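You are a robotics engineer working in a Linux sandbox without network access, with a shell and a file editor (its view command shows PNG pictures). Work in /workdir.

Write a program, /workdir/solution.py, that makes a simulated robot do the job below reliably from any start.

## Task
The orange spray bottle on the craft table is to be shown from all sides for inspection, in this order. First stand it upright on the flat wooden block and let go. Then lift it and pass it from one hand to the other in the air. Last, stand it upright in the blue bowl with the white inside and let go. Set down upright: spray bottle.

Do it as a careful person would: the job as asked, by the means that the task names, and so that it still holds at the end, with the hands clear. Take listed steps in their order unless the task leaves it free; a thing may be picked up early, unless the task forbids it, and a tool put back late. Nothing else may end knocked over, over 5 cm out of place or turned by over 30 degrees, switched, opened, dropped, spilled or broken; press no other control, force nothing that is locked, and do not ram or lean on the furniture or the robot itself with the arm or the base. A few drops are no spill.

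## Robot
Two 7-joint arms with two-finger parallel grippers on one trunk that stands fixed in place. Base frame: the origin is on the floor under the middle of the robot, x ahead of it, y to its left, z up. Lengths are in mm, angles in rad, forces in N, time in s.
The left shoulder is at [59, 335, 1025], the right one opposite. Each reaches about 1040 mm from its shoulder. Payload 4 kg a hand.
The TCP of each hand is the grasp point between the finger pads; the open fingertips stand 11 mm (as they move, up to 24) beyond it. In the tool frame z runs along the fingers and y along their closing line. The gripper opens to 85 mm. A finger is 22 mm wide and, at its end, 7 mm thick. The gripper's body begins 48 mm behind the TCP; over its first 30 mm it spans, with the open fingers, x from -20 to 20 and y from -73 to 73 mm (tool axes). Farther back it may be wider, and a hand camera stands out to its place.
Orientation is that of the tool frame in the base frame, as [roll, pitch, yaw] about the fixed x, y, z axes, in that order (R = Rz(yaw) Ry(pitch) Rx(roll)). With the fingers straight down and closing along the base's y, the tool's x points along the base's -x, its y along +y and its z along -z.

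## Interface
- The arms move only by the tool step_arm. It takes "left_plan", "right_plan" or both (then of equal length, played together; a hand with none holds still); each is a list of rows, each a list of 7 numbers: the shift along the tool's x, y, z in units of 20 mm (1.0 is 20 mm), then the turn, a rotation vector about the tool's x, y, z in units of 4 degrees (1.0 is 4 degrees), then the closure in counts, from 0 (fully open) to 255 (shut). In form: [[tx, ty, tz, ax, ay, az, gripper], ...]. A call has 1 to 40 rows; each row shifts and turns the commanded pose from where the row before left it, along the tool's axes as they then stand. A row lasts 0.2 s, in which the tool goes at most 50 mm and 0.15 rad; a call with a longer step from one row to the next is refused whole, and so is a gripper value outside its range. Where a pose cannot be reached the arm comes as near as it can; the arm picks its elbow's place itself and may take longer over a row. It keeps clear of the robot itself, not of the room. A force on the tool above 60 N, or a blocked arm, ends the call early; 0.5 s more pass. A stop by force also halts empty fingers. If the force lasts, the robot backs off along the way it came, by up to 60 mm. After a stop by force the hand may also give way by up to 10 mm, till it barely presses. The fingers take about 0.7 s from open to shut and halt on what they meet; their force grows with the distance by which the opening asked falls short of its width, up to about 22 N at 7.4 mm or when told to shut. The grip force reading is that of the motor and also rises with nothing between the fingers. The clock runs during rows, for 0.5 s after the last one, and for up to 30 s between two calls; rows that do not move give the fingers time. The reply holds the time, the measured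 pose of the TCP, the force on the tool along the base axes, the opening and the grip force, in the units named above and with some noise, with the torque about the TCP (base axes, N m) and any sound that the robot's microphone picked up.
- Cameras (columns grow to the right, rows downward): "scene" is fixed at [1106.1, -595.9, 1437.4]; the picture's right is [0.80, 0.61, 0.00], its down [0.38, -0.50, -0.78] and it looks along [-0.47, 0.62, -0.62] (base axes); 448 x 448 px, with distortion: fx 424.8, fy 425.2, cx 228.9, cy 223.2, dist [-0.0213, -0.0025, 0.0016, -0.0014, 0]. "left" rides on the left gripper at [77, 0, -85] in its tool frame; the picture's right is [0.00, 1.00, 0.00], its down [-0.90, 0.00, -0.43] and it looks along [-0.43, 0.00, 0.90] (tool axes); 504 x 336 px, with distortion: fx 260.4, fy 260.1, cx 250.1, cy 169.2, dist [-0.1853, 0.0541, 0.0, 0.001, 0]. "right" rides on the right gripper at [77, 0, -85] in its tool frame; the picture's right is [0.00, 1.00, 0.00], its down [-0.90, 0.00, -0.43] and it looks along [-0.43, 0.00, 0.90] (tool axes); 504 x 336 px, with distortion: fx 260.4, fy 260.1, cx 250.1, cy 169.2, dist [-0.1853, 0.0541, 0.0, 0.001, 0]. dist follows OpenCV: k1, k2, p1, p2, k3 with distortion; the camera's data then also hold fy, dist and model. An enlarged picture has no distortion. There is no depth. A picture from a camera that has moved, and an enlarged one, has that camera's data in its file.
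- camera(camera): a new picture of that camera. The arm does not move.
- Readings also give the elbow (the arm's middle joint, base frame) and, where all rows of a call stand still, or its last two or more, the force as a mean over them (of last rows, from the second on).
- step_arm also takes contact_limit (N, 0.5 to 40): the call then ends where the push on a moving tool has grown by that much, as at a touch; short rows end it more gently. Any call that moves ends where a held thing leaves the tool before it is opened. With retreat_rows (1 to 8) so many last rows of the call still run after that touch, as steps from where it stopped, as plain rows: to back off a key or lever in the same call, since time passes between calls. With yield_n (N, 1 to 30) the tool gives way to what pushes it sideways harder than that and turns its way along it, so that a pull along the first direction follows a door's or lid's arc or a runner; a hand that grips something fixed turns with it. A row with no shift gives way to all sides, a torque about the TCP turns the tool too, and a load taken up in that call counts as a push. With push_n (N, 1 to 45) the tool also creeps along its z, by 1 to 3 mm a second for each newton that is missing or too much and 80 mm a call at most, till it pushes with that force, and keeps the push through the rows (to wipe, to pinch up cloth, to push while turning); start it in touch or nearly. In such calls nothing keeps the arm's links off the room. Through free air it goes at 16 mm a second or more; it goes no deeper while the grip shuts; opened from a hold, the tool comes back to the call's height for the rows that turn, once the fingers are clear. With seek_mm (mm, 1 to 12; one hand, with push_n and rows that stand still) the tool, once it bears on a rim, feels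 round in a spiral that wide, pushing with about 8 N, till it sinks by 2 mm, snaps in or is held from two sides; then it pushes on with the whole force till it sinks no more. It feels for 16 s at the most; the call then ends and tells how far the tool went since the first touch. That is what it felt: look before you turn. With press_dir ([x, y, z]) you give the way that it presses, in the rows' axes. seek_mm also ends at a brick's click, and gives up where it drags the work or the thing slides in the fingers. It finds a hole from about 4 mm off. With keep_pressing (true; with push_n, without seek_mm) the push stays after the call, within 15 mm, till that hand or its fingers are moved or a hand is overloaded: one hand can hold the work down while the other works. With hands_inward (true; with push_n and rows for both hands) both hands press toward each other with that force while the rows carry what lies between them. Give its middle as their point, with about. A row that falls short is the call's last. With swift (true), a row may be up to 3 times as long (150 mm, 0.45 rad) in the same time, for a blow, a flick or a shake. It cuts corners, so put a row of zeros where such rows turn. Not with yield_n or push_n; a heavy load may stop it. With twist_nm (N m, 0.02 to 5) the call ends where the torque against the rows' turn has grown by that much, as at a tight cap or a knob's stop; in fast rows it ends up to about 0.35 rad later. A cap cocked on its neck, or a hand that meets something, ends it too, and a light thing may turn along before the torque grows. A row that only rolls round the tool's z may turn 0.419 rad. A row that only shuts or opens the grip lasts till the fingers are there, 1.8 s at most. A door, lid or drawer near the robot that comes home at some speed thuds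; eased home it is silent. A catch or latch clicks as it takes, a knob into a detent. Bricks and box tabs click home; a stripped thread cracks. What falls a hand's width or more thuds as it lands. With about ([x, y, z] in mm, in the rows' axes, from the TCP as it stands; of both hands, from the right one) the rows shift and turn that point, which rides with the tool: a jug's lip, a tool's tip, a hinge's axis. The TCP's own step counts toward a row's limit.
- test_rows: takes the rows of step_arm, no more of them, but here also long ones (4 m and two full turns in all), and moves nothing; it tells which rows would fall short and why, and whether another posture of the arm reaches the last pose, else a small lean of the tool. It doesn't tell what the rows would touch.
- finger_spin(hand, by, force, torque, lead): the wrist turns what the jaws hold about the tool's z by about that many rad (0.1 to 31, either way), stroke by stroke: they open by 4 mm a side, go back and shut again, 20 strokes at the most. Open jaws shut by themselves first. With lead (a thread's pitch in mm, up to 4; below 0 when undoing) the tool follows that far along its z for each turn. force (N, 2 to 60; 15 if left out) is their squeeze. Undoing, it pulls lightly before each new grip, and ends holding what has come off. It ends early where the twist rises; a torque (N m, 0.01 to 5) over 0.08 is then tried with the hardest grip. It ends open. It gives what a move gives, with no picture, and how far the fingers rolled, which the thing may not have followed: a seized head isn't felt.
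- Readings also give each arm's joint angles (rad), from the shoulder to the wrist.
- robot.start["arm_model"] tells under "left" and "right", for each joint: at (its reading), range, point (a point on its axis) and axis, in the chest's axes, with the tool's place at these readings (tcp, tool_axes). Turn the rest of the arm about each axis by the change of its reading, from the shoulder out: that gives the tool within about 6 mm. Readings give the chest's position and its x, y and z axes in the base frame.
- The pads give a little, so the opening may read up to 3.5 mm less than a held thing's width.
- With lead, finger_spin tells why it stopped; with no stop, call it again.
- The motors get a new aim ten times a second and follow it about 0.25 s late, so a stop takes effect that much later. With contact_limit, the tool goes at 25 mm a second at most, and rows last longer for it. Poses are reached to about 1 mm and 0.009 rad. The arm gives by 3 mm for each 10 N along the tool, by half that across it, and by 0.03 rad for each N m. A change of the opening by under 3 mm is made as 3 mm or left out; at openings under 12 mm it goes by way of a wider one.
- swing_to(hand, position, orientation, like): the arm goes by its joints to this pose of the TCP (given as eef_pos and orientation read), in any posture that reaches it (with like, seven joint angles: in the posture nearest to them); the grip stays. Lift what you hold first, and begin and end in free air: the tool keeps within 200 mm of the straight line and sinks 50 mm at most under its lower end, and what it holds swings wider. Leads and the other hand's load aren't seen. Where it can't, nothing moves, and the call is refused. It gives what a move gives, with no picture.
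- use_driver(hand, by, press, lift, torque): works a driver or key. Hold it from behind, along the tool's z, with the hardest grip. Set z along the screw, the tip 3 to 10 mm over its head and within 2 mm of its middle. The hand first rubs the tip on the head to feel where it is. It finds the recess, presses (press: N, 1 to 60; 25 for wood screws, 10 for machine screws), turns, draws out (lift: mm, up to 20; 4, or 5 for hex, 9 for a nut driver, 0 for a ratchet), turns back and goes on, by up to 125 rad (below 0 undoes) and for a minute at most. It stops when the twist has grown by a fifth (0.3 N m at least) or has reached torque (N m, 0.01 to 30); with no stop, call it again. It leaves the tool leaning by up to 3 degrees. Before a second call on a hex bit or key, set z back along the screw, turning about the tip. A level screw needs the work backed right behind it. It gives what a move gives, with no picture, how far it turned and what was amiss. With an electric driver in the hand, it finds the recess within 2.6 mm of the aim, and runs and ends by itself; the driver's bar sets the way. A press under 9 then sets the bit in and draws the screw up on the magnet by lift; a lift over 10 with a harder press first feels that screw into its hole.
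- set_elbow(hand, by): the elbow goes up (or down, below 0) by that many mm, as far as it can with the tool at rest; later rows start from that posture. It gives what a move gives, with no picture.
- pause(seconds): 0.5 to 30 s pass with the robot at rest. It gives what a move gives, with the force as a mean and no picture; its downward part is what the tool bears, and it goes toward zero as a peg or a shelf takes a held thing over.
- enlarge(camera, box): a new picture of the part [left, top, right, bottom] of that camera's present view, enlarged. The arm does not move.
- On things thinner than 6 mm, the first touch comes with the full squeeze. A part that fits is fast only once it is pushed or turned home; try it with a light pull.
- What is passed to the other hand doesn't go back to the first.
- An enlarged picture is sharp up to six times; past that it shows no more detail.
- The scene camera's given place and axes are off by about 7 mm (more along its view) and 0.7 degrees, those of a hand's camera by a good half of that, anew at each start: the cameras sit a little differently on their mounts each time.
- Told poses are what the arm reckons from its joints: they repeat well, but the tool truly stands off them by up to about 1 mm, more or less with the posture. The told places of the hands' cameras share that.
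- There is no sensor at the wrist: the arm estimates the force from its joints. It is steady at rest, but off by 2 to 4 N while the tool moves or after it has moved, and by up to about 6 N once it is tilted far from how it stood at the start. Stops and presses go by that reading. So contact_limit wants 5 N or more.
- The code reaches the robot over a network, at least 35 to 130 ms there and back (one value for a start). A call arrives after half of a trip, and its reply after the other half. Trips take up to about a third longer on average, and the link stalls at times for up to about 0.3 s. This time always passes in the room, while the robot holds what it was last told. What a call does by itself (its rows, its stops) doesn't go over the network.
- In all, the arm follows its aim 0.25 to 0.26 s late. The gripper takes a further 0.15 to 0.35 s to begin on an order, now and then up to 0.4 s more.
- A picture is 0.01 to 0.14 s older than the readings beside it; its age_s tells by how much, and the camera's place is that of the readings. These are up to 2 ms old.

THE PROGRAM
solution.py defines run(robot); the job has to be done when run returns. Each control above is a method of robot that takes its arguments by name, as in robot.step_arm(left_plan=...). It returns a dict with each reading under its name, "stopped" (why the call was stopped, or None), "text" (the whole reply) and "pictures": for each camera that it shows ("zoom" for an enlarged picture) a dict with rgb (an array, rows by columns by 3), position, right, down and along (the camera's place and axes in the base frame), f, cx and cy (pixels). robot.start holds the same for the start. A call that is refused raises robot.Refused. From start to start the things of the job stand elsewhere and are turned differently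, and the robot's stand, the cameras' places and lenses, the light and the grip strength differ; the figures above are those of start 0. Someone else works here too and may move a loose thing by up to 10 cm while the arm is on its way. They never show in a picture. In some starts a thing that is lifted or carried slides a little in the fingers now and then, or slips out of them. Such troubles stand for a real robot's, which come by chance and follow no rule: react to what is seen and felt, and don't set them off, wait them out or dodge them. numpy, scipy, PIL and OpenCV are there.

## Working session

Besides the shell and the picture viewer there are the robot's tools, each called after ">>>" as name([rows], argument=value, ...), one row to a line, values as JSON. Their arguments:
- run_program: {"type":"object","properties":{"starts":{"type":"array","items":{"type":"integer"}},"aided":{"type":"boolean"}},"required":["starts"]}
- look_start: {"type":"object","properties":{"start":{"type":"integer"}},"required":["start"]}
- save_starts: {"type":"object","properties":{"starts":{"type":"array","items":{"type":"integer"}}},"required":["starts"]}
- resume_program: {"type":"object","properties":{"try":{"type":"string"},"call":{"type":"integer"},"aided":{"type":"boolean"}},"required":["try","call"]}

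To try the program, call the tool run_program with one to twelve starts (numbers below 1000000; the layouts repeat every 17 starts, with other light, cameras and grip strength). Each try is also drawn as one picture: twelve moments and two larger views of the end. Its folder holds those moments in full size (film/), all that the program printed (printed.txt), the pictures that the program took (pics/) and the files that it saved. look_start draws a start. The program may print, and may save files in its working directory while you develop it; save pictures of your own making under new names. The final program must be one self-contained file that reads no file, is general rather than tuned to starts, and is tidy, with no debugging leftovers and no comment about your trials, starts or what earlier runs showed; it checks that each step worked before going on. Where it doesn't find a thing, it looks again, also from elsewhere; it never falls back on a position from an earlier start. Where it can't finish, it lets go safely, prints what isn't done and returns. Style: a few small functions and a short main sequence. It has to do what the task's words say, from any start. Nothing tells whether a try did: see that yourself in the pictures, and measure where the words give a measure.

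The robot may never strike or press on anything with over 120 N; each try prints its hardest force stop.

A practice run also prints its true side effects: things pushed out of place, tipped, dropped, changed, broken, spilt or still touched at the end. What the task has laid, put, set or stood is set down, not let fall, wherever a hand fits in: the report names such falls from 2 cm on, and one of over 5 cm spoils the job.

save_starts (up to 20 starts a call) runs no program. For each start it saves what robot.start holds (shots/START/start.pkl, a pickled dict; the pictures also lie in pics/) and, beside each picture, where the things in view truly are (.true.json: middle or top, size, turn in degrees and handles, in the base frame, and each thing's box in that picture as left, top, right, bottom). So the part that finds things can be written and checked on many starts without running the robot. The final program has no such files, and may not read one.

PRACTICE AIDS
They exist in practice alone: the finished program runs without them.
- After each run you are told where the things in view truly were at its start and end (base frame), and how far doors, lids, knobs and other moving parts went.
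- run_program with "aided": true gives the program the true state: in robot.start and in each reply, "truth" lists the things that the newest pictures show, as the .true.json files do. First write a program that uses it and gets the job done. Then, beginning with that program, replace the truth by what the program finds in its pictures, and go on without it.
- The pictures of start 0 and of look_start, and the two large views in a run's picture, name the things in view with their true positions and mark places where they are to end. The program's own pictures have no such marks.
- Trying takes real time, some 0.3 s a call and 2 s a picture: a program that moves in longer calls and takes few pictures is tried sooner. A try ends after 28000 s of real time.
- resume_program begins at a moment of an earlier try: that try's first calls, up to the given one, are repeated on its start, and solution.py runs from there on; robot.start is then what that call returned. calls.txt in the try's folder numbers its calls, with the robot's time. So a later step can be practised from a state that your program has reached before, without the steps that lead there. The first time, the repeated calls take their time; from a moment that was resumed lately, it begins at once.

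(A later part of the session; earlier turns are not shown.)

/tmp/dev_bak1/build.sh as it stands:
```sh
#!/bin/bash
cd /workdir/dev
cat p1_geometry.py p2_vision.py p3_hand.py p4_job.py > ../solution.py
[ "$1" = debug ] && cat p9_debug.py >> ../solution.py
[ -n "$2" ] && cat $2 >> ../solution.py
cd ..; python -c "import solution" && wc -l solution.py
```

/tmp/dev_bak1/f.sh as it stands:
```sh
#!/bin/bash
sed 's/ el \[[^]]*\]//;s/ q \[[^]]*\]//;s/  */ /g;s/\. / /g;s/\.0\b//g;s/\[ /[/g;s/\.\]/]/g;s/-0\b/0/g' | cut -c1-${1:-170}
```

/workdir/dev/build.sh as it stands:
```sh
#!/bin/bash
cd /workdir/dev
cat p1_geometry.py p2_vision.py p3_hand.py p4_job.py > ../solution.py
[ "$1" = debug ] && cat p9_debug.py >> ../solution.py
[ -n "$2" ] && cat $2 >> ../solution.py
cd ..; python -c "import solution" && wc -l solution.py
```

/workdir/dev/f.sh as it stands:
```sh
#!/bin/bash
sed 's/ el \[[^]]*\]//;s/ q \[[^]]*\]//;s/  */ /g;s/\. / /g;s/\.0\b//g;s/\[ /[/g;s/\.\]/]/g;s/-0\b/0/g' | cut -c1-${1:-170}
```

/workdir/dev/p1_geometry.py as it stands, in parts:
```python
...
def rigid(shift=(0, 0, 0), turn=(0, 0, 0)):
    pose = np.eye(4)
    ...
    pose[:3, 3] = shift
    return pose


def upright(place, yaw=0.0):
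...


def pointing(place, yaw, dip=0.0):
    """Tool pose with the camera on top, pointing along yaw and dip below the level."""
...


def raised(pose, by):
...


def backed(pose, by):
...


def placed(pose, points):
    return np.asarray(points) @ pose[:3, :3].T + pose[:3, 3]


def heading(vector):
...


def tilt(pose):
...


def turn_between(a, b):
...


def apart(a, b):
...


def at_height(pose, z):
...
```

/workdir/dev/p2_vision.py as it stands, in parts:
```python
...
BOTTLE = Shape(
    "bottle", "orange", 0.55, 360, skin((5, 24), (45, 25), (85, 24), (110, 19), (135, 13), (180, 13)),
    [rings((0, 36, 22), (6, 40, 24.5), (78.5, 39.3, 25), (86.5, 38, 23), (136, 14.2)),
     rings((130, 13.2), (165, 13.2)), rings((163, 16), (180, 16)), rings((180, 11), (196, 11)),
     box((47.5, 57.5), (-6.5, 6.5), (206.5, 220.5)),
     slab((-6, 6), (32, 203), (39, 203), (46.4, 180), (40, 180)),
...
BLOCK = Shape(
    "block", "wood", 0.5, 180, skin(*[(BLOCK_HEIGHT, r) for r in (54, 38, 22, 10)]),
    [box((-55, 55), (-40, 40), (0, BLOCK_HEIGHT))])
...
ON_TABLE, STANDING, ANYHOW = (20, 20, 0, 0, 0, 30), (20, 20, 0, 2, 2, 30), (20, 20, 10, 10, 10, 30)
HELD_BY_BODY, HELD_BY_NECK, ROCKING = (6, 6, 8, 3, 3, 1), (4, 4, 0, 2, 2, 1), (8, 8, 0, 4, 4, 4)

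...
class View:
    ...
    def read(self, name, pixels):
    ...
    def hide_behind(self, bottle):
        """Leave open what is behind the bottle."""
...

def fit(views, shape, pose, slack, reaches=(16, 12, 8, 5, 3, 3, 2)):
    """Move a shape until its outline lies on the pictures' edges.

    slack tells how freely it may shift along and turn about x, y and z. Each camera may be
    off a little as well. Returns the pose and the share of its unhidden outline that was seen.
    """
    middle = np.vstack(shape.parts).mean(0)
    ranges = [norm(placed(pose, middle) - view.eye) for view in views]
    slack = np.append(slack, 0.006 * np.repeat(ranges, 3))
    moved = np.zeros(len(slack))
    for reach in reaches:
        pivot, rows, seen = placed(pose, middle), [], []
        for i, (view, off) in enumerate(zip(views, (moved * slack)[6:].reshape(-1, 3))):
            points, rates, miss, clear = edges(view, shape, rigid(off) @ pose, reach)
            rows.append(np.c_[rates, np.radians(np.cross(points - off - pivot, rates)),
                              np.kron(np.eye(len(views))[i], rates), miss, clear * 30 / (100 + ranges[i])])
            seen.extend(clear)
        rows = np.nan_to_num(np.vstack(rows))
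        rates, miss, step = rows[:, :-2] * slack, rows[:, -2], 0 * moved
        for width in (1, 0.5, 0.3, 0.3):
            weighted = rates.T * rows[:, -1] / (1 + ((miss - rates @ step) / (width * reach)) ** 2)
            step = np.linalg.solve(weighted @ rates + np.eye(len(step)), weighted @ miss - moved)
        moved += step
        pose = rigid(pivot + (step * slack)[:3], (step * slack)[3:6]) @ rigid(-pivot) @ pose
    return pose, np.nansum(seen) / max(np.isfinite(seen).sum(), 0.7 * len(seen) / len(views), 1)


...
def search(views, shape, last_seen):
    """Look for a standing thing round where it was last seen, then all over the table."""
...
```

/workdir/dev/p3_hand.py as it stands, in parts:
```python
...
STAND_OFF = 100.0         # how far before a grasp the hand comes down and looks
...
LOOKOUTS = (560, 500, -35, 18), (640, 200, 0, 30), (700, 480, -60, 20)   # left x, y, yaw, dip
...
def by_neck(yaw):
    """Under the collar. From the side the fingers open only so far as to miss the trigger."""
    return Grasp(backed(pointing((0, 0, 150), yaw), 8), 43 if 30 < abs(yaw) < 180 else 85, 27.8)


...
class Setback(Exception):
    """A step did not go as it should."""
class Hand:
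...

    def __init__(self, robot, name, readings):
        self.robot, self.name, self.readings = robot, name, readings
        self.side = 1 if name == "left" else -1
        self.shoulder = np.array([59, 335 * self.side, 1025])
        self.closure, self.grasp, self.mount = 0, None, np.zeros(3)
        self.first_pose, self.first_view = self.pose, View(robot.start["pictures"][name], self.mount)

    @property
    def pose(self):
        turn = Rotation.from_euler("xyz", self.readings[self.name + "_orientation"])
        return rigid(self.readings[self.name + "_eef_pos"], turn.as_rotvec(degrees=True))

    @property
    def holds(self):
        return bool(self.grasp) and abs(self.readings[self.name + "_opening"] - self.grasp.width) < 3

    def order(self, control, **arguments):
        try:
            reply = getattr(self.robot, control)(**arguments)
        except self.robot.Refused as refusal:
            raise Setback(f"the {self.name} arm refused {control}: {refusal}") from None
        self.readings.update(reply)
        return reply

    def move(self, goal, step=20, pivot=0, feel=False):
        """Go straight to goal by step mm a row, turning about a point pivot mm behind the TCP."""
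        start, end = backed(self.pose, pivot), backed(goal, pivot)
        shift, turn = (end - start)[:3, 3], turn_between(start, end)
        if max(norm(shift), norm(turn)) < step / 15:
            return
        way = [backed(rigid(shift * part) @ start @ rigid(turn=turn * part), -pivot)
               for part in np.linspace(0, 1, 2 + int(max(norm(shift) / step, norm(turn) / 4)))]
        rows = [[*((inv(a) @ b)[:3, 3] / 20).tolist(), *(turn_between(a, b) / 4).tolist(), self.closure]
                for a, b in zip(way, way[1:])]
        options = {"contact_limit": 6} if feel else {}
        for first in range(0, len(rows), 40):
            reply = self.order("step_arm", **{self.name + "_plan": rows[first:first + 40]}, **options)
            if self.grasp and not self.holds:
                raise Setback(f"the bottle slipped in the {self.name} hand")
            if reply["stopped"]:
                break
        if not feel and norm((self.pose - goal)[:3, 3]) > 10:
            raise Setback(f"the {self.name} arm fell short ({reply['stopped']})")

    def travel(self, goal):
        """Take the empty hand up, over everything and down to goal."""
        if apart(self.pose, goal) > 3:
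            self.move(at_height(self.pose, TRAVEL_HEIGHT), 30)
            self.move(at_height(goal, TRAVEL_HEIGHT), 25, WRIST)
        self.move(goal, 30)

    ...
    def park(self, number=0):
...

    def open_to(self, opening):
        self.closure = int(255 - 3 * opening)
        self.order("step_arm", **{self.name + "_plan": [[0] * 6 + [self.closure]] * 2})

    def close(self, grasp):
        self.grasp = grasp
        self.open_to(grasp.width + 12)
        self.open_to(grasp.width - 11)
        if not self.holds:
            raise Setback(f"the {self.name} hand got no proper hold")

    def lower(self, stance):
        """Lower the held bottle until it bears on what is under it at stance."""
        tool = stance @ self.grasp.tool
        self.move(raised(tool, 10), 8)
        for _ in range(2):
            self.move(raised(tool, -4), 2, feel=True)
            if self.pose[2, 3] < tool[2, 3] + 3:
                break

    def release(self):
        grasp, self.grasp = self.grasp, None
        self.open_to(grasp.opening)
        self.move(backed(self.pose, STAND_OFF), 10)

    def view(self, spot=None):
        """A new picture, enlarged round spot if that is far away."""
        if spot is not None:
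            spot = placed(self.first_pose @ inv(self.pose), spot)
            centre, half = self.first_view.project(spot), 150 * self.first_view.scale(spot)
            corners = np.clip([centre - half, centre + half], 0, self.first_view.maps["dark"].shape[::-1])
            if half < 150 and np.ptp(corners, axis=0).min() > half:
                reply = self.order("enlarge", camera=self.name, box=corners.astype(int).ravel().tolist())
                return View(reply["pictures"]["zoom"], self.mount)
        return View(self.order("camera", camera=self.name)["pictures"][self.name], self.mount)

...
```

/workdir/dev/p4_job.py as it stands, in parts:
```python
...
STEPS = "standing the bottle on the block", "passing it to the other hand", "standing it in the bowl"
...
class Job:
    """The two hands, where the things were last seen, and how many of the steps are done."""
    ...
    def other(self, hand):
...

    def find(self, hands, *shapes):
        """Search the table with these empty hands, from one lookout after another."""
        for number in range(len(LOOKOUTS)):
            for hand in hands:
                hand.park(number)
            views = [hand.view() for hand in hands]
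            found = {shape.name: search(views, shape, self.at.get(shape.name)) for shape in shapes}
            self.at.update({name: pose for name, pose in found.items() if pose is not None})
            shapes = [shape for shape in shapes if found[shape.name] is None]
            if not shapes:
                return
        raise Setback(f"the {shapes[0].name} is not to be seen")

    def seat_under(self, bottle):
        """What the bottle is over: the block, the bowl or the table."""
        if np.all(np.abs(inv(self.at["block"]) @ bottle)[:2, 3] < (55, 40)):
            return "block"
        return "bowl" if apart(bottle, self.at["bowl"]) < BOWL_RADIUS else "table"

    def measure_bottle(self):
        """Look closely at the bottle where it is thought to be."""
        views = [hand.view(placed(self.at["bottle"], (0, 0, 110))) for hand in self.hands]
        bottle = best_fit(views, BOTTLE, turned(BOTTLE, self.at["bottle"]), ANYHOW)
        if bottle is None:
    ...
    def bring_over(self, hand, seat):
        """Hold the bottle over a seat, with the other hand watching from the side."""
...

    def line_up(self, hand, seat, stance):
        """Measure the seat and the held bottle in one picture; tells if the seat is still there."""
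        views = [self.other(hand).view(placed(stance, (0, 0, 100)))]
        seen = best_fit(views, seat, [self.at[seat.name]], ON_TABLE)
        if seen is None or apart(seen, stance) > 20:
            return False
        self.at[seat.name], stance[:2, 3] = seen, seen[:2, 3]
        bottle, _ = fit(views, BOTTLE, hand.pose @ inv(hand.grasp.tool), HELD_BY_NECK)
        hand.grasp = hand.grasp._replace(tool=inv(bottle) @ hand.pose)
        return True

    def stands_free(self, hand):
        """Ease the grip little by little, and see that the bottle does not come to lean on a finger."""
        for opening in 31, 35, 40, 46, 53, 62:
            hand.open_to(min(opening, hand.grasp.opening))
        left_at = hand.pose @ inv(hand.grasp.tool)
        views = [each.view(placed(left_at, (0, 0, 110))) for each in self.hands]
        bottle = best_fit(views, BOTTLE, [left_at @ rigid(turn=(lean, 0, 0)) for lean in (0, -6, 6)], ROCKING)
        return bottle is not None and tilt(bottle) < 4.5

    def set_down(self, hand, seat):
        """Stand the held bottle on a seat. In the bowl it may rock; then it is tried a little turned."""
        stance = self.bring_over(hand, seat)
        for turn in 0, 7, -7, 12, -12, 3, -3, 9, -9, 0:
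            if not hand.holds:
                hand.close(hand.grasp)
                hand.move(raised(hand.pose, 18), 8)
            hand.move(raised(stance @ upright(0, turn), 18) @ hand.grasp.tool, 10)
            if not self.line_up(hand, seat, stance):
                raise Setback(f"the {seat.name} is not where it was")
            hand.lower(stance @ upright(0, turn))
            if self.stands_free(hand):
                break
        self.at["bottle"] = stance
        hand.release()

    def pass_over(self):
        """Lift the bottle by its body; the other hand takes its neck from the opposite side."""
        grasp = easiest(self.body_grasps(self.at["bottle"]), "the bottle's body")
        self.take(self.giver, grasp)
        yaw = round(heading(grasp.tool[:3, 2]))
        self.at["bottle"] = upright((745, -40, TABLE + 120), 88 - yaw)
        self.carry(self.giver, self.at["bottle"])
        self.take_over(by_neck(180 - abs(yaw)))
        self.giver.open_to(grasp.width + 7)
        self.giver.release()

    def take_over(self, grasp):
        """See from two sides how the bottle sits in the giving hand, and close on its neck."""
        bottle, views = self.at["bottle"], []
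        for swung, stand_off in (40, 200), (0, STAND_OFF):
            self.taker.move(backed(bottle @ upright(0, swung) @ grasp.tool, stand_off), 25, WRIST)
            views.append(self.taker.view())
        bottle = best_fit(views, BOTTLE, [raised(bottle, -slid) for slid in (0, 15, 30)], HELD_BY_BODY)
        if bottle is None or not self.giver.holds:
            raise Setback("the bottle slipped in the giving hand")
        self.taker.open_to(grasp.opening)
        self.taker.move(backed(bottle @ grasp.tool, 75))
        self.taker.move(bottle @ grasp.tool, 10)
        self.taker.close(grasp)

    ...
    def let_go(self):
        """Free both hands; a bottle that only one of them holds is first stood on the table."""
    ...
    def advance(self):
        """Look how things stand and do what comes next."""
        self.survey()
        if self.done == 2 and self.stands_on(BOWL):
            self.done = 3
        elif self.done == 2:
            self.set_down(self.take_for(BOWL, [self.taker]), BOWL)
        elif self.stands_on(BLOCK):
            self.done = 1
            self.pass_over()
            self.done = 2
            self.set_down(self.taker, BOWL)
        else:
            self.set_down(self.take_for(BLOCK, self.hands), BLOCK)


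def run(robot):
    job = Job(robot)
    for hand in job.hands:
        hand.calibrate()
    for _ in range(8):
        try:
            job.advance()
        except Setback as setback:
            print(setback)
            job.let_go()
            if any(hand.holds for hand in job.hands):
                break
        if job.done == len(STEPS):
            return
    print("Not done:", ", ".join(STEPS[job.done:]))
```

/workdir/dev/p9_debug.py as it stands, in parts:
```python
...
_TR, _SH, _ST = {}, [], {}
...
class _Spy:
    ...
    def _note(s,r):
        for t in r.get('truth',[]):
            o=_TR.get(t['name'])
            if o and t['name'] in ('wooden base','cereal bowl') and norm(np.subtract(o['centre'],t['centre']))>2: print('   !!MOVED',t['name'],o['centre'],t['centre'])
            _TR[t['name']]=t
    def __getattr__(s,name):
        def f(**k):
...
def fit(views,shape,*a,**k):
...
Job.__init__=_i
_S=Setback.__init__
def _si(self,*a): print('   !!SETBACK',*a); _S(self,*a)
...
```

```bash
cd /workdir/dev && cat > ed.py <<'EOF'
def sub(f,a,b):
    s=open(f).read(); assert s.count(a)==1,(f,a,s.count(a)); open(f,'w').write(s.replace(a,b))
def between(f,a,b,new):
    s=open(f).read(); assert s.count(a)==1,(f,a,s.count(a)); i=s.index(a); j=s.index(b,i) if b else len(s); open(f,'w').write(s[:i]+new+s[j:])
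EOF
python - <<'EOF'
from ed import *
H,J='p3_hand.py','p4_job.py'
sub(H,'pointing((0, 0, 150), yaw)','pointing((0, 0, 148), yaw)')
sub(H,'self.closure, self.grasp, self.mount = 0, None, np.zeros(3)','self.asked_opening, self.grasp, self.mount = 85, None, np.zeros(3)')
between(H,'''    @property
    def holds''','    def order','''    @property
    def squeezes(self):
        return bool(self.grasp) and self.asked_opening < self.grasp.width

    @property
    def holds(self):
        return self.squeezes and -4 < self.readings[self.name + "_opening"] - self.grasp.width < 6

''')
between(H,'    def move(','    def travel','''    def step(self, rows, **options):
        plan = [[*map(float, row), int(255 - 3 * self.asked_opening)] for row in rows]
        return self.order("step_arm", **{self.name + "_plan": plan}, **options)["stopped"]

    def move(self, goal, step=20, pivot=0, **options):
        """Go straight to goal by step mm a row, turning about a point pivot mm behind the TCP."""
        start, end = backed(self.pose, pivot), backed(goal, pivot)
        shift, turn = (end - start)[:3, 3], turn_between(start, end)
        if max(norm(shift), norm(turn)) < step / 15:
            return
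        way = [backed(rigid(shift * part) @ start @ rigid(turn=turn * part), -pivot)
               for part in np.linspace(0, 1, 2 + int(max(norm(shift) / step, norm(turn) / 4)))]
        rows = [[*(inv(a) @ b)[:3, 3] / 20, *turn_between(a, b) / 4] for a, b in zip(way, way[1:])]
        for first in range(0, len(rows), 40):
            stopped = self.step(rows[first:first + 40], **options)
            if self.squeezes and not self.holds:
                raise Setback(f"the bottle slipped from the {self.name} hand")
            if stopped:
                break
        if not options and norm((self.pose - goal)[:3, 3]) > 10:
            raise Setback(f"the {self.name} arm fell short ({stopped})")

''')
between(H,'    def open_to(','    def view','''    def open_to(self, opening):
        self.asked_opening = opening
        self.step(np.zeros((2, 6)))

    def close(self, grasp):
        self.grasp = grasp
        self.open_to(grasp.width + 12)
        self.open_to(grasp.width - 11)
        if not self.holds:
            raise Setback(f"the {self.name} hand got no proper hold")

    def lower(self, stance):
        """Lower the held bottle until it bears on what is under it at stance."""
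        tool = stance @ self.grasp.tool
        for _ in range(4):
            before = self.pose[2, 3]
            self.move(raised(tool, -6), 2, contact_limit=6)
            if self.pose[2, 3] < tool[2, 3] + 3 or self.pose[2, 3] > before - 3:
                break

    def loosen(self):
        """Open a little and sink, so that the bottle's collar does not ride on a finger."""
        self.open_to(self.grasp.width + 7)
        self.move(raised(self.pose, -6), 3)

    def release(self):
        if self.holds:
            self.loosen()
        self.open_to(self.grasp.opening)
        self.move(backed(self.pose, STAND_OFF), 10)
        self.grasp = None

''')
between(J,'    def find(','    def seat_under','''    def find(self, hands, *shapes):
        """Search the table with these empty hands, from one lookout after another."""
        missing = list(shapes)
        for number in range(len(LOOKOUTS)):
            for hand in hands:
                hand.park(number)
            views = [hand.view() for hand in hands]
            missing = [shape for shape in missing if not self.spot(views, shape)]
            if not missing:
                return
        raise Setback(f"the {missing[0].name} is not to be seen")

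    def spot(self, views, shape):
        found = search(views, shape, self.at.get(shape.name))
        if found is None:
            return False
        self.at[shape.name] = found
        if shape is BOTTLE:
            for view in views:
                view.hide_behind(found)
        return True

''')
between(J,'    def line_up(','    def pass_over','''    def line_up(self, hand, seat, stance):
        """Measure the held bottle and the seat in one picture; tells if the seat is still there."""
        view = self.other(hand).view(placed(stance, (0, 0, 100)))
        bottle, _ = fit([view], BOTTLE, hand.pose @ inv(hand.grasp.tool), HELD_BY_NECK)
        hand.grasp = hand.grasp._replace(tool=inv(bottle) @ hand.pose)
        view.hide_behind(bottle)
        seen = best_fit([view], seat, [self.at[seat.name]], ON_TABLE)
        if seen is None or apart(seen, stance) > 20:
            return False
        self.at[seat.name], stance[:2, 3] = seen, seen[:2, 3]
        return True

    def stands_free(self, hand, stance):
        """Ease the grip little by little, and see that the bottle does not come to lean on a finger."""
        hand.loosen()
        for opening in 40, 46, 53, 62:
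            hand.open_to(min(opening, hand.grasp.opening))
        views = [each.view(placed(stance, (0, 0, 110))) for each in self.hands]
        bottle = best_fit(views, BOTTLE, [rocked(stance, (lean, 0, 0), 25) for lean in (0, -6, 6)], ROCKING)
        if bottle is None:
            return False
        twist = turn_between(stance, bottle)[2]
        hand.grasp = hand.grasp._replace(tool=upright(0, -twist) @ hand.grasp.tool)
        return abs(placed(inv(hand.pose) @ bottle, (0, 0, 150))[1]) < 0.16 * hand.asked_opening

    def set_down(self, hand, seat):
        """Stand the held bottle on a seat. In the bowl it may roll aside; then it is set a little differently."""
        stance = self.bring_over(hand, seat)
        for pitch, turn in product((0, 4, 3), (0, 7, -7, 12)):
            if not hand.holds:
                hand.move(at_height(hand.pose, (stance @ hand.grasp.tool)[2, 3]), 3)
                hand.close(hand.grasp)
                hand.move(raised(hand.pose, 18), 8)
            hand.move(raised(stance @ upright(0, turn), 18) @ hand.grasp.tool, 10)
            if not self.line_up(hand, seat, stance):
                raise Setback(f"the {seat.name} is not where it was")
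            self.at["bottle"] = rocked(stance @ upright(0, turn), (0, pitch, 0), 70)
            hand.move(raised(self.at["bottle"], 12) @ hand.grasp.tool, 5)
            hand.lower(self.at["bottle"])
            if seat is BLOCK or self.stands_free(hand, self.at["bottle"]):
                break
        hand.release()

''')
sub(J,'''        self.giver.open_to(grasp.width + 7)
''','')
sub(J,'''            raise Setback("the bottle slipped in the giving hand")
''','''            raise Setback("the bottle slipped in the giving hand")
        self.giver.grasp = self.giver.grasp._replace(tool=inv(bottle) @ self.giver.pose)
''')
between(J,'def run(robot):',None,'''def attempt(step):
    try:
        step()
    except Setback as setback:
        print(setback)


def run(robot):
    job = Job(robot)
    for hand in job.hands:
        attempt(hand.calibrate)
    for _ in range(10):
        attempt(job.advance)
        if job.done == len(STEPS):
            return
    attempt(job.let_go)
    print("Not done:", ", ".join(STEPS[job.done:]))
''')
sub(J,'''        """Look how things stand and do what comes next."""
''','''        """Look with empty hands how things stand, and do what comes next."""
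        self.let_go()
''')
sub('p1_geometry.py','''def placed(''','''def rocked(pose, turn, height):
    """The pose turned about the point at this height on its own axis."""
    return pose @ rigid((0, 0, height), turn) @ rigid((0, 0, -height))


def placed(''')
sub('p9_debug.py','''            _TR[t['name']]=t
''','''            if o and t['name']=='small spray bottle' and norm(np.subtract(o['centre'],t['centre']))>12 and not any(h.grasp for h in _ST['job'].hands): print('   !!MOVED bottle',o['centre'],t['centre'])
            _TR[t['name']]=t
''')
sub('p9_debug.py','''_S=Setback''','''_sf=Job.stands_free
def stands_free(self,hand,stance):
    r=_sf(self,hand,stance); b=_TR.get('small spray bottle')
    print('   !!FREE' if r else '   !!LEANS',b['tilt'] if b else ''); return r
Job.stands_free=stands_free
_S=Setback''')
EOF
cat > x_bowl.py <<'EOF'

_sf2=Job.stands_free; _N=[0]; _bf=best_fit
def best_fit(*a):
    _ST['last']=_bf(*a); return _ST['last']
def stands_free(self,hand,stance):
    T=lambda: _TR['small spray bottle']; b0=T(); W=_TR['cereal bowl']
    r=_sf2(self,hand,stance); _N[0]+=1; b=T(); yaw=heading(stance[:3,0])
    loc=lambda b: np.round(placed(inv(upright((*W['centre'][:2],771+112.3),yaw)@rigid((9.5,0,0))),b['centre']))
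    y=placed(inv(hand.pose)@_ST['last'],(0,0,150))[1] if _ST['last'] is not None else 99
    print('TRIAL p%.0f yaw %.0f'%(tilt(stance),yaw),loc(b0),b0['tilt'],'dyaw %.0f'%((b0['yaw']-yaw)%360-180),'->',loc(b),b['tilt'],'dyaw %.0f'%((b['yaw']-yaw)%360-180),'neck %.1f'%y,r)
    return r and _N[0]>=9
Job.stands_free=stands_free
EOF
./build.sh debug x_bowl.py
```

```text
855 solution.py
```

>>> run_program(starts=[15,16,2,13], aided=true)

```text
start 15: the program ran to its end; ended at 359 s after 248 calls; force stops 0; side effects: none; picture: runs/018_start15/film.png
truly, at the start (base frame, mm): small spray bottle middle [778.0, 55.0, 872.0], turned -16.0 degrees; wooden base middle [826.0, -262.0, 767.0], turned 88.0 degrees; cereal bowl middle [853.0, 228.0, 794.0], turned -54.0 degrees; small spray bottle trigger middle [748.0, 63.0, 940.0], turned to -0.0 degrees (shut 0.0, open 20.0)
truly, at the end (base frame, mm): small spray bottle middle [864.0, 227.0, 882.0], turned 164.0 degrees; wooden base middle [826.0, -262.0, 767.0], turned 88.0 degrees; cereal bowl middle [851.0, 228.0, 794.0], turned -54.0 degrees
truly, parts that move: small spray bottle trigger turns from 0 (shut) to 20 (open) degrees: -0 at the start, -0 to -0 on the way, -0 at the end; stapler top turns from -9 (shut) to -140 (open) degrees: -8.8 at the start, -8.8 to -8.8 on the way, -8.8 at the end; staple magazine turns from -7 (shut) to 2 (open) degrees: -6.6 at the start, -6.6 to -6.6 on the way, -6.6 at the end

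start 16: the program ran to its end; ended at 347 s after 229 calls; force stops 0; side effects: none; picture: runs/018_start16/film.png
truly, at the start (base frame, mm): small spray bottle middle [855.0, 0.0, 872.0], turned 132.0 degrees; wooden base middle [885.0, -215.0, 767.0], turned -156.0 degrees; cereal bowl middle [822.0, 295.0, 794.0], turned 116.0 degrees
truly, at the end (base frame, mm): small spray bottle middle [810.0, 299.0, 882.0], turned -17.0 degrees; wooden base middle [885.0, -215.0, 767.0], turned -156.0 degrees; cereal bowl middle [822.0, 295.0, 794.0], turned 116.0 degrees; small spray bottle trigger middle [778.0, 310.0, 948.0], turned to -0.0 degrees (shut 0.0, open 20.0)
truly, parts that move: small spray bottle trigger turns from 0 (shut) to 20 (open) degrees: -0 at the start, -0 to -0 on the way, -0 at the end; stapler top turns from -9 (shut) to -140 (open) degrees: -8.8 at the start, -8.8 to -8.8 on the way, -8.8 at the end; staple magazine turns from -7 (shut) to 2 (open) degrees: -6.6 at the start, -6.6 to -6.6 on the way, -6.6 at the end

start 2: the program ran to its end; ended at 368 s after 243 calls; force stops 0; side effects: none; picture: runs/018_start2/film.png
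truly, at the start (base frame, mm): small spray bottle middle [749.0, 2.0, 872.0], turned -39.0 degrees; wooden base middle [913.0, 35.0, 767.0], turned -33.0 degrees; cereal bowl middle [771.0, 325.0, 794.0], turned -142.0 degrees
truly, at the end (base frame, mm): small spray bottle middle [785.0, 331.0, 882.0], turned 173.0 degrees; wooden base middle [913.0, 35.0, 767.0], turned -33.0 degrees; cereal bowl middle [770.0, 325.0, 794.0], turned -142.0 degrees; small spray bottle trigger middle [820.0, 333.0, 947.0], turned to -0.0 degrees (shut 0.0, open 20.0)
truly, parts that move: small spray bottle trigger turns from 0 (shut) to 20 (open) degrees: -0 at the start, -0 to -0 on the way, -0 at the end; stapler top turns from -9 (shut) to -140 (open) degrees: -8.8 at the start, -8.8 to -8.8 on the way, -8.8 at the end; staple magazine turns from -7 (shut) to 2 (open) degrees: -6.6 at the start, -6.6 to -6.6 on the way, -6.6 at the end

start 13: the program ran to its end; ended at 514 s after 337 calls; force stops 0; side effects: none; picture: runs/018_start13/film.png
truly, at the start (base frame, mm): small spray bottle middle [758.0, -181.0, 872.0], turned -111.0 degrees; wooden base middle [722.0, -318.0, 767.0], turned -88.0 degrees; cereal bowl middle [869.0, 248.0, 794.0], turned -7.0 degrees; small spray bottle trigger middle [769.0, -153.0, 940.0], turned to -0.0 degrees (shut 0.0, open 20.0)
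truly, at the end (base frame, mm): small spray bottle middle [855.0, 220.0, 883.0], turned 3.0 degrees; wooden base middle [722.0, -318.0, 767.0], turned -88.0 degrees; cereal bowl middle [860.0, 226.0, 794.0], turned -1.0 degrees; small spray bottle trigger middle [829.0, 215.0, 952.0], turned to -0.0 degrees (shut 0.0, open 20.0)
truly, parts that move: small spray bottle trigger turns from 0 (shut) to 20 (open) degrees: -0 at the start, -0 to -0 on the way, -0 at the end; stapler top turns from -9 (shut) to -140 (open) degrees: -8.8 at the start, -8.8 to -8.8 on the way, -8.8 at the end; staple magazine turns from -7 (shut) to 2 (open) degrees: -6.6 at the start, -6.6 to -6.6 on the way, -6.6 at the end
```

```bash
cd /workdir && for d in runs/018_*; do echo $d; grep -hE "TRIAL|SETBACK|MOVED|END" $d/printed.txt | dev/f.sh 120; grep measure_bottle $d/printed.txt | tail -2 | dev/f.sh; done
```

```text
runs/018_start13
 !!SETBACK the bottle slipped from the right hand
TRIAL p0 yaw 158 [0 2 0] 1 dyaw 1 -> [-1 0 0] 0 dyaw 1 neck -2 True
TRIAL p0 yaw 165 [-1 6 3] 3 dyaw 0 -> [1 -8 -1] 6 dyaw 1 neck -18.9 False
TRIAL p0 yaw 151 [-1 6 4] 5 dyaw 4 -> [2 -8 -1] 7 dyaw 0 neck -16.5 False
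TRIAL p0 yaw 170 [-1 7 5] 5 dyaw 0 -> [0 -8 0] 6 dyaw 1 neck -18.2 False
TRIAL p4 yaw 158 [2 9 6] 8 dyaw 2 -> [4 -5 -1] 6 dyaw -6 neck -14 False
 !!MOVED cereal bowl [868, 246, 794] [866, 243, 794]
TRIAL p4 yaw 165 [3 8 9] 10 dyaw -3 -> [4 -5 -1] 7 dyaw 7 neck -13.7 False
 !!MOVED cereal bowl [865, 240, 794] [861, 225, 794]
 !!SETBACK the bowl is not where it was
TRIAL p0 yaw 165 [-2 1 0] 0 dyaw -2 -> [-2 -2 0] 2 dyaw -2 neck -5.5 True
TRIAL p0 yaw 172 [-2 1 0] 0 dyaw -2 -> [-1 -7 0] 4 dyaw -2 neck -11.1 False
TRIAL p0 yaw 158 [-1 3 2] 3 dyaw -2 -> [-1 -10 -1] 8 dyaw 0 neck -17.9 False
 !!MOVED cereal bowl [860, 226, 794] [858, 224, 796]
 !!MOVED cereal bowl [858, 224, 796] [860, 226, 794]
TRIAL p0 yaw 177 [0 9 8] 6 dyaw -1 -> [-7 4 0] 5 dyaw 6 neck -1.5 True
END done 3 real 462 cpu 20
 # measure_bottle bottle [758.4 147.8 760 ] yaw 152 tilt 0.5 share 0.90 err [0.1 0.2 0.4] yaw 1.9 truetilt 0
 # measure_bottle bottle [854.9 226.2 771 ] yaw -177 tilt 5 share 0.83 err [-2 0.6 0.5] yaw 0.1 truetilt 5
runs/018_start15
TRIAL p0 yaw -22 [-1 2 0] 1 dyaw 4 -> [-1 -1 0] 1 dyaw 4 neck 3.5 True
TRIAL p0 yaw -15 [0 2 0] 2 dyaw 2 -> [0 4 0] 3 dyaw 2 neck -3.1 True
TRIAL p0 yaw -29 [-1 1 0] 1 dyaw 2 -> [-1 7 0] 4 dyaw 2 neck -8.5 True
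TRIAL p0 yaw -10 [0 1 0] 2 dyaw 1 -> [0 14 -1] 8 dyaw 1 neck -13.2 False
TRIAL p4 yaw -22 [3 2 0] 4 dyaw -1 -> [5 8 -1] 6 dyaw -1 neck -8.8 True
TRIAL p4 yaw -15 [5 2 -1] 5 dyaw 2 -> [4 3 -1] 5 dyaw 2 neck 0.2 True
TRIAL p4 yaw -29 [3 1 -1] 4 dyaw 0 -> [5 6 -1] 6 dyaw -1 neck -4.8 True
TRIAL p4 yaw -10 [5 1 -1] 4 dyaw 0 -> [5 4 -1] 6 dyaw 0 neck -2.9 True
TRIAL p3 yaw -22 [3 1 0] 4 dyaw -1 -> [4 10 -1] 7 dyaw -1 neck -11.3 False
TRIAL p3 yaw -15 [3 0 0] 3 dyaw -1 -> [3 2 -1] 4 dyaw -1 neck -2.2 True
END done 3 real 328 cpu 11
 # measure_bottle bottle [829.3 -267.5 774 ] yaw -167 tilt 0.5 share 0.93 err [0.1 0.7 0.3] yaw -1.8 truetilt 0
 # measure_bottle bottle [848.8 225.7 771 ] yaw -16 tilt 3.9 share 0.90 err [0.5 0.2 0.6] yaw 0.3 truetilt 4
runs/018_start16
TRIAL p0 yaw 163 [-1 -3 0] 1 dyaw -6 -> [-1 0 0] 0 dyaw -7 neck 1.1 True
TRIAL p0 yaw 170 [-1 -2 0] 1 dyaw -4 -> [-1 -11 0] 6 dyaw -4 neck -11.5 False
TRIAL p0 yaw 156 [-1 -2 0] 1 dyaw -3 -> [-1 -3 0] 2 dyaw -3 neck -2.9 True
TRIAL p0 yaw 175 [-1 -1 0] 1 dyaw -1 -> [-1 -2 0] 2 dyaw -1 neck -3.1 True
TRIAL p4 yaw 163 [3 2 1] 5 dyaw 0 -> [3 -8 -1] 8 dyaw -1 neck -11.6 False
TRIAL p4 yaw 170 [3 1 0] 4 dyaw -1 -> [4 -8 -1] 7 dyaw 1 neck -10.7 False
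TRIAL p4 yaw 156 [3 -1 -1] 4 dyaw 0 -> [3 -6 -1] 7 dyaw 0 neck -7.9 True
TRIAL p4 yaw 175 [3 0 0] 4 dyaw -1 -> [3 -6 -1] 7 dyaw 0 neck -8.2 True
TRIAL p3 yaw 163 [2 -1 0] 3 dyaw 0 -> [3 0 -1] 3 dyaw 0 neck 0.8 True
END done 3 real 323 cpu 11
 # measure_bottle bottle [889.3 -218.5 774 ] yaw 4 tilt 0.3 share 0.91 err [1.1 0.2 0.3] yaw 0.7 truetilt 0
 # measure_bottle bottle [825.6 295.7 771 ] yaw 161 tilt 3 share 0.87 err [0.8 1 0.6] yaw -1.5 truetilt 3
runs/018_start2
TRIAL p0 yaw -9 [-1 1 0] 1 dyaw 9 -> [0 0 0] 1 dyaw 9 neck 3 True
TRIAL p0 yaw -2 [-1 0 0] 1 dyaw 8 -> [-2 13 0] 7 dyaw 9 neck -17.6 False
TRIAL p0 yaw -16 [-1 -1 1] 1 dyaw 5 -> [-2 13 0] 7 dyaw 5 neck -17 False
TRIAL p0 yaw 3 [0 1 0] 1 dyaw 4 -> [-2 14 0] 7 dyaw 4 neck -17 False
TRIAL p4 yaw -9 [3 0 0] 4 dyaw 2 -> [3 2 -1] 4 dyaw 2 neck -3.1 True
TRIAL p4 yaw -2 [3 0 -1] 4 dyaw 3 -> [4 5 -1] 5 dyaw 3 neck -3.5 True
TRIAL p4 yaw -16 [4 1 -1] 4 dyaw 2 -> [4 5 -1] 6 dyaw 2 neck -6 True
TRIAL p4 yaw 3 [4 0 0] 5 dyaw 2 -> [5 3 -1] 5 dyaw 2 neck -2.6 True
TRIAL p3 yaw -9 [3 0 0] 4 dyaw 1 -> [3 8 -1] 7 dyaw 2 neck -8.9 True
 !!SETBACK the bottle is not where it was
END done 3 real 341 cpu 13
 # measure_bottle bottle [766.6 324.9 771 ] yaw -3 tilt 6.5 share 0.87 err [0.4 1.8 0.2] yaw 3.5 truetilt 7
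 # measure_bottle bottle [767.8 324.9 771 ] yaw -8 tilt 6.5 share 0.85 err [1.2 1.5 0.1] yaw 0.6 truetilt 7
```

```bash
cd /workdir && grep -B7 -A8 "slipped from the right" runs/018_start13/printed.txt | dev/f.sh 200 | head -24; cd dev; python - <<'EOF'
from ed import *
V,H,J='p2_vision.py','p3_hand.py','p4_job.py'
sub(V,'def fit(views, shape, pose, slack, reaches=(16, 12, 8, 5, 3, 3, 2)):','def fit(views, shape, pose, slack, reaches=(16, 12, 8, 5, 3, 3, 2), axes=np.eye(3)):')
sub(V,'''slack tells how freely it may shift along and turn about x, y and z. Each camera may be
    off a little''','''slack tells how freely it may shift along and turn about the axes. Each camera may be
    off a little''')
sub(V,'np.c_[rates, np.radians(np.cross(points - off - pivot, rates)),','np.c_[rates @ axes, np.radians(np.cross(points - off - pivot, rates)) @ axes,')
sub(V,'''        pose = rigid(pivot + (step * slack)[:3], (step * slack)[3:6]) @ rigid(-pivot) @ pose''','''        shift, turn = (step * slack)[:6].reshape(2, 3) @ axes.T
        pose = rigid(pivot + shift, turn) @ rigid(-pivot) @ pose''')
sub(V,'''HELD_BY_BODY, HELD_BY_NECK, ROCKING = (6, 6, 8, 3, 3, 1), (4, 4, 0, 2, 2, 1), (8, 8, 0, 4, 4, 4)''','''HELD_BY_BODY, ROCKING = (6, 6, 8, 3, 3, 1), (5, 5, 0, 3, 3, 6)
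HELD_BY_NECK = 1, 0, 4, 1, 2, 0   # in the axes of the hand that holds it''')
sub(J,'hand.pose @ inv(hand.grasp.tool), HELD_BY_NECK)','hand.bottle, HELD_BY_NECK, axes=hand.pose[:3, :3])')
s=open(J).read(); s=s.replace('hand.pose @ inv(hand.grasp.tool)','hand.bottle')
s=s.replace('hand.grasp = hand.grasp._replace(tool=inv(bottle) @ hand.pose)','hand.bottle = bottle').replace('self.giver.grasp = self.giver.grasp._replace(tool=inv(bottle) @ self.giver.pose)','self.giver.bottle = bottle')
s=s.replace('''        twist = turn_between(stance, bottle)[2]
        hand.grasp = hand.grasp._replace(tool=upright(0, -twist) @ hand.grasp.tool)
''','''        hand.bottle = hand.bottle @ upright(0, turn_between(stance, bottle)[2])
''')
open(J,'w').write(s)
sub(H,'''    @property
    def squeezes''','''    @property
    def bottle(self):
        """The pose of the bottle between the fingers."""
        return self.pose @ inv(self.grasp.tool)

    @bottle.setter
    def bottle(self, seen):
        self.grasp = self.grasp._replace(tool=inv(seen) @ self.pose)

    @property
    def squeezes''')
EOF
./build.sh debug
```

```text
 # measure_bottle bottle [723.5 -323.8 774 ] yaw 47 tilt 0.2 share 0.92 err [0.3 0.9 0.3] yaw 0.5 truetilt 0
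50 pass_over/take/move/step r 84 [670 -382 843] op 85.2 F [2 3 4] B [730, -316, 886] -132 0 
51 pass_over/take/move/step r 86.2 [719 -328 827] op 85.2 F [3 2 4] B [730, -316, 886] -132 0 
52 pass_over/take/close/open_to/step r 87.6 [719 -328 827] op 63.2 F [3 2 4] B [730, -316, 886] -132 0 
53 pass_over/take/close/open_to/step r 89 [719 -328 827] op 50.8 F [3 1 4] B [730, -315, 886] -131 0 
54 pass_over/carry/move/step r 91.8 [720 -328 933] op 50.8 F [2 1 0] B [731, -315, 991] -131 0 
55 pass_over/carry/move/step r 95.9 [745 -46 935] op 39.3 F [1 1 4] B [756, -21, 874] -98 7 STOP stopped in row 15 (right hand): the held thing left the tool; the commanded pose is now the measured on
 !!SETBACK the bottle slipped from the right hand
the bottle slipped from the right hand
56 let_go/release/open_to/step r 97.9 [745 -46 935] op 85.2 F [0 1 4] B [771, -23, 872] -100 0 
57 let_go/release/move/step r 100.8 [741 -144 956] op 85.2 F [0 5 3] B [771, -23, 872] -100 0 
58 survey/find/park/travel/move/step r 102.5 [741 -143 1090] op 85.2 F [3 3 3] B [771, -23, 872] -100 0 
59 survey/find/park/travel/move/step r 106.8 [560 -501 1089] op 85.2 F [2 1 4] B [771, -23, 872] -100 0 
 # best_fit* bottle [768.1 -33.3 760 ] yaw 79 tilt 0 share 0.77 err [-1.1 -1 0.3] yaw 0.8 truetilt 0
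 # best_fit* block [722.9 -316 760 ] yaw 92 tilt 0 share 0.94 err [0.9 2 0 ] yaw 0.3
 # best_fit* bowl [869 247.7 760 ] yaw 0 tilt 0 share 0.39 err [0 0.3 0 ] yaw 7.2
 # best_fit* bottle [767.9 -33.7 761.2] yaw 81 tilt 0.2 share 0.81 err [-1.1 -1.2 1.4] yaw 0.5 truetilt 0
853 solution.py
```

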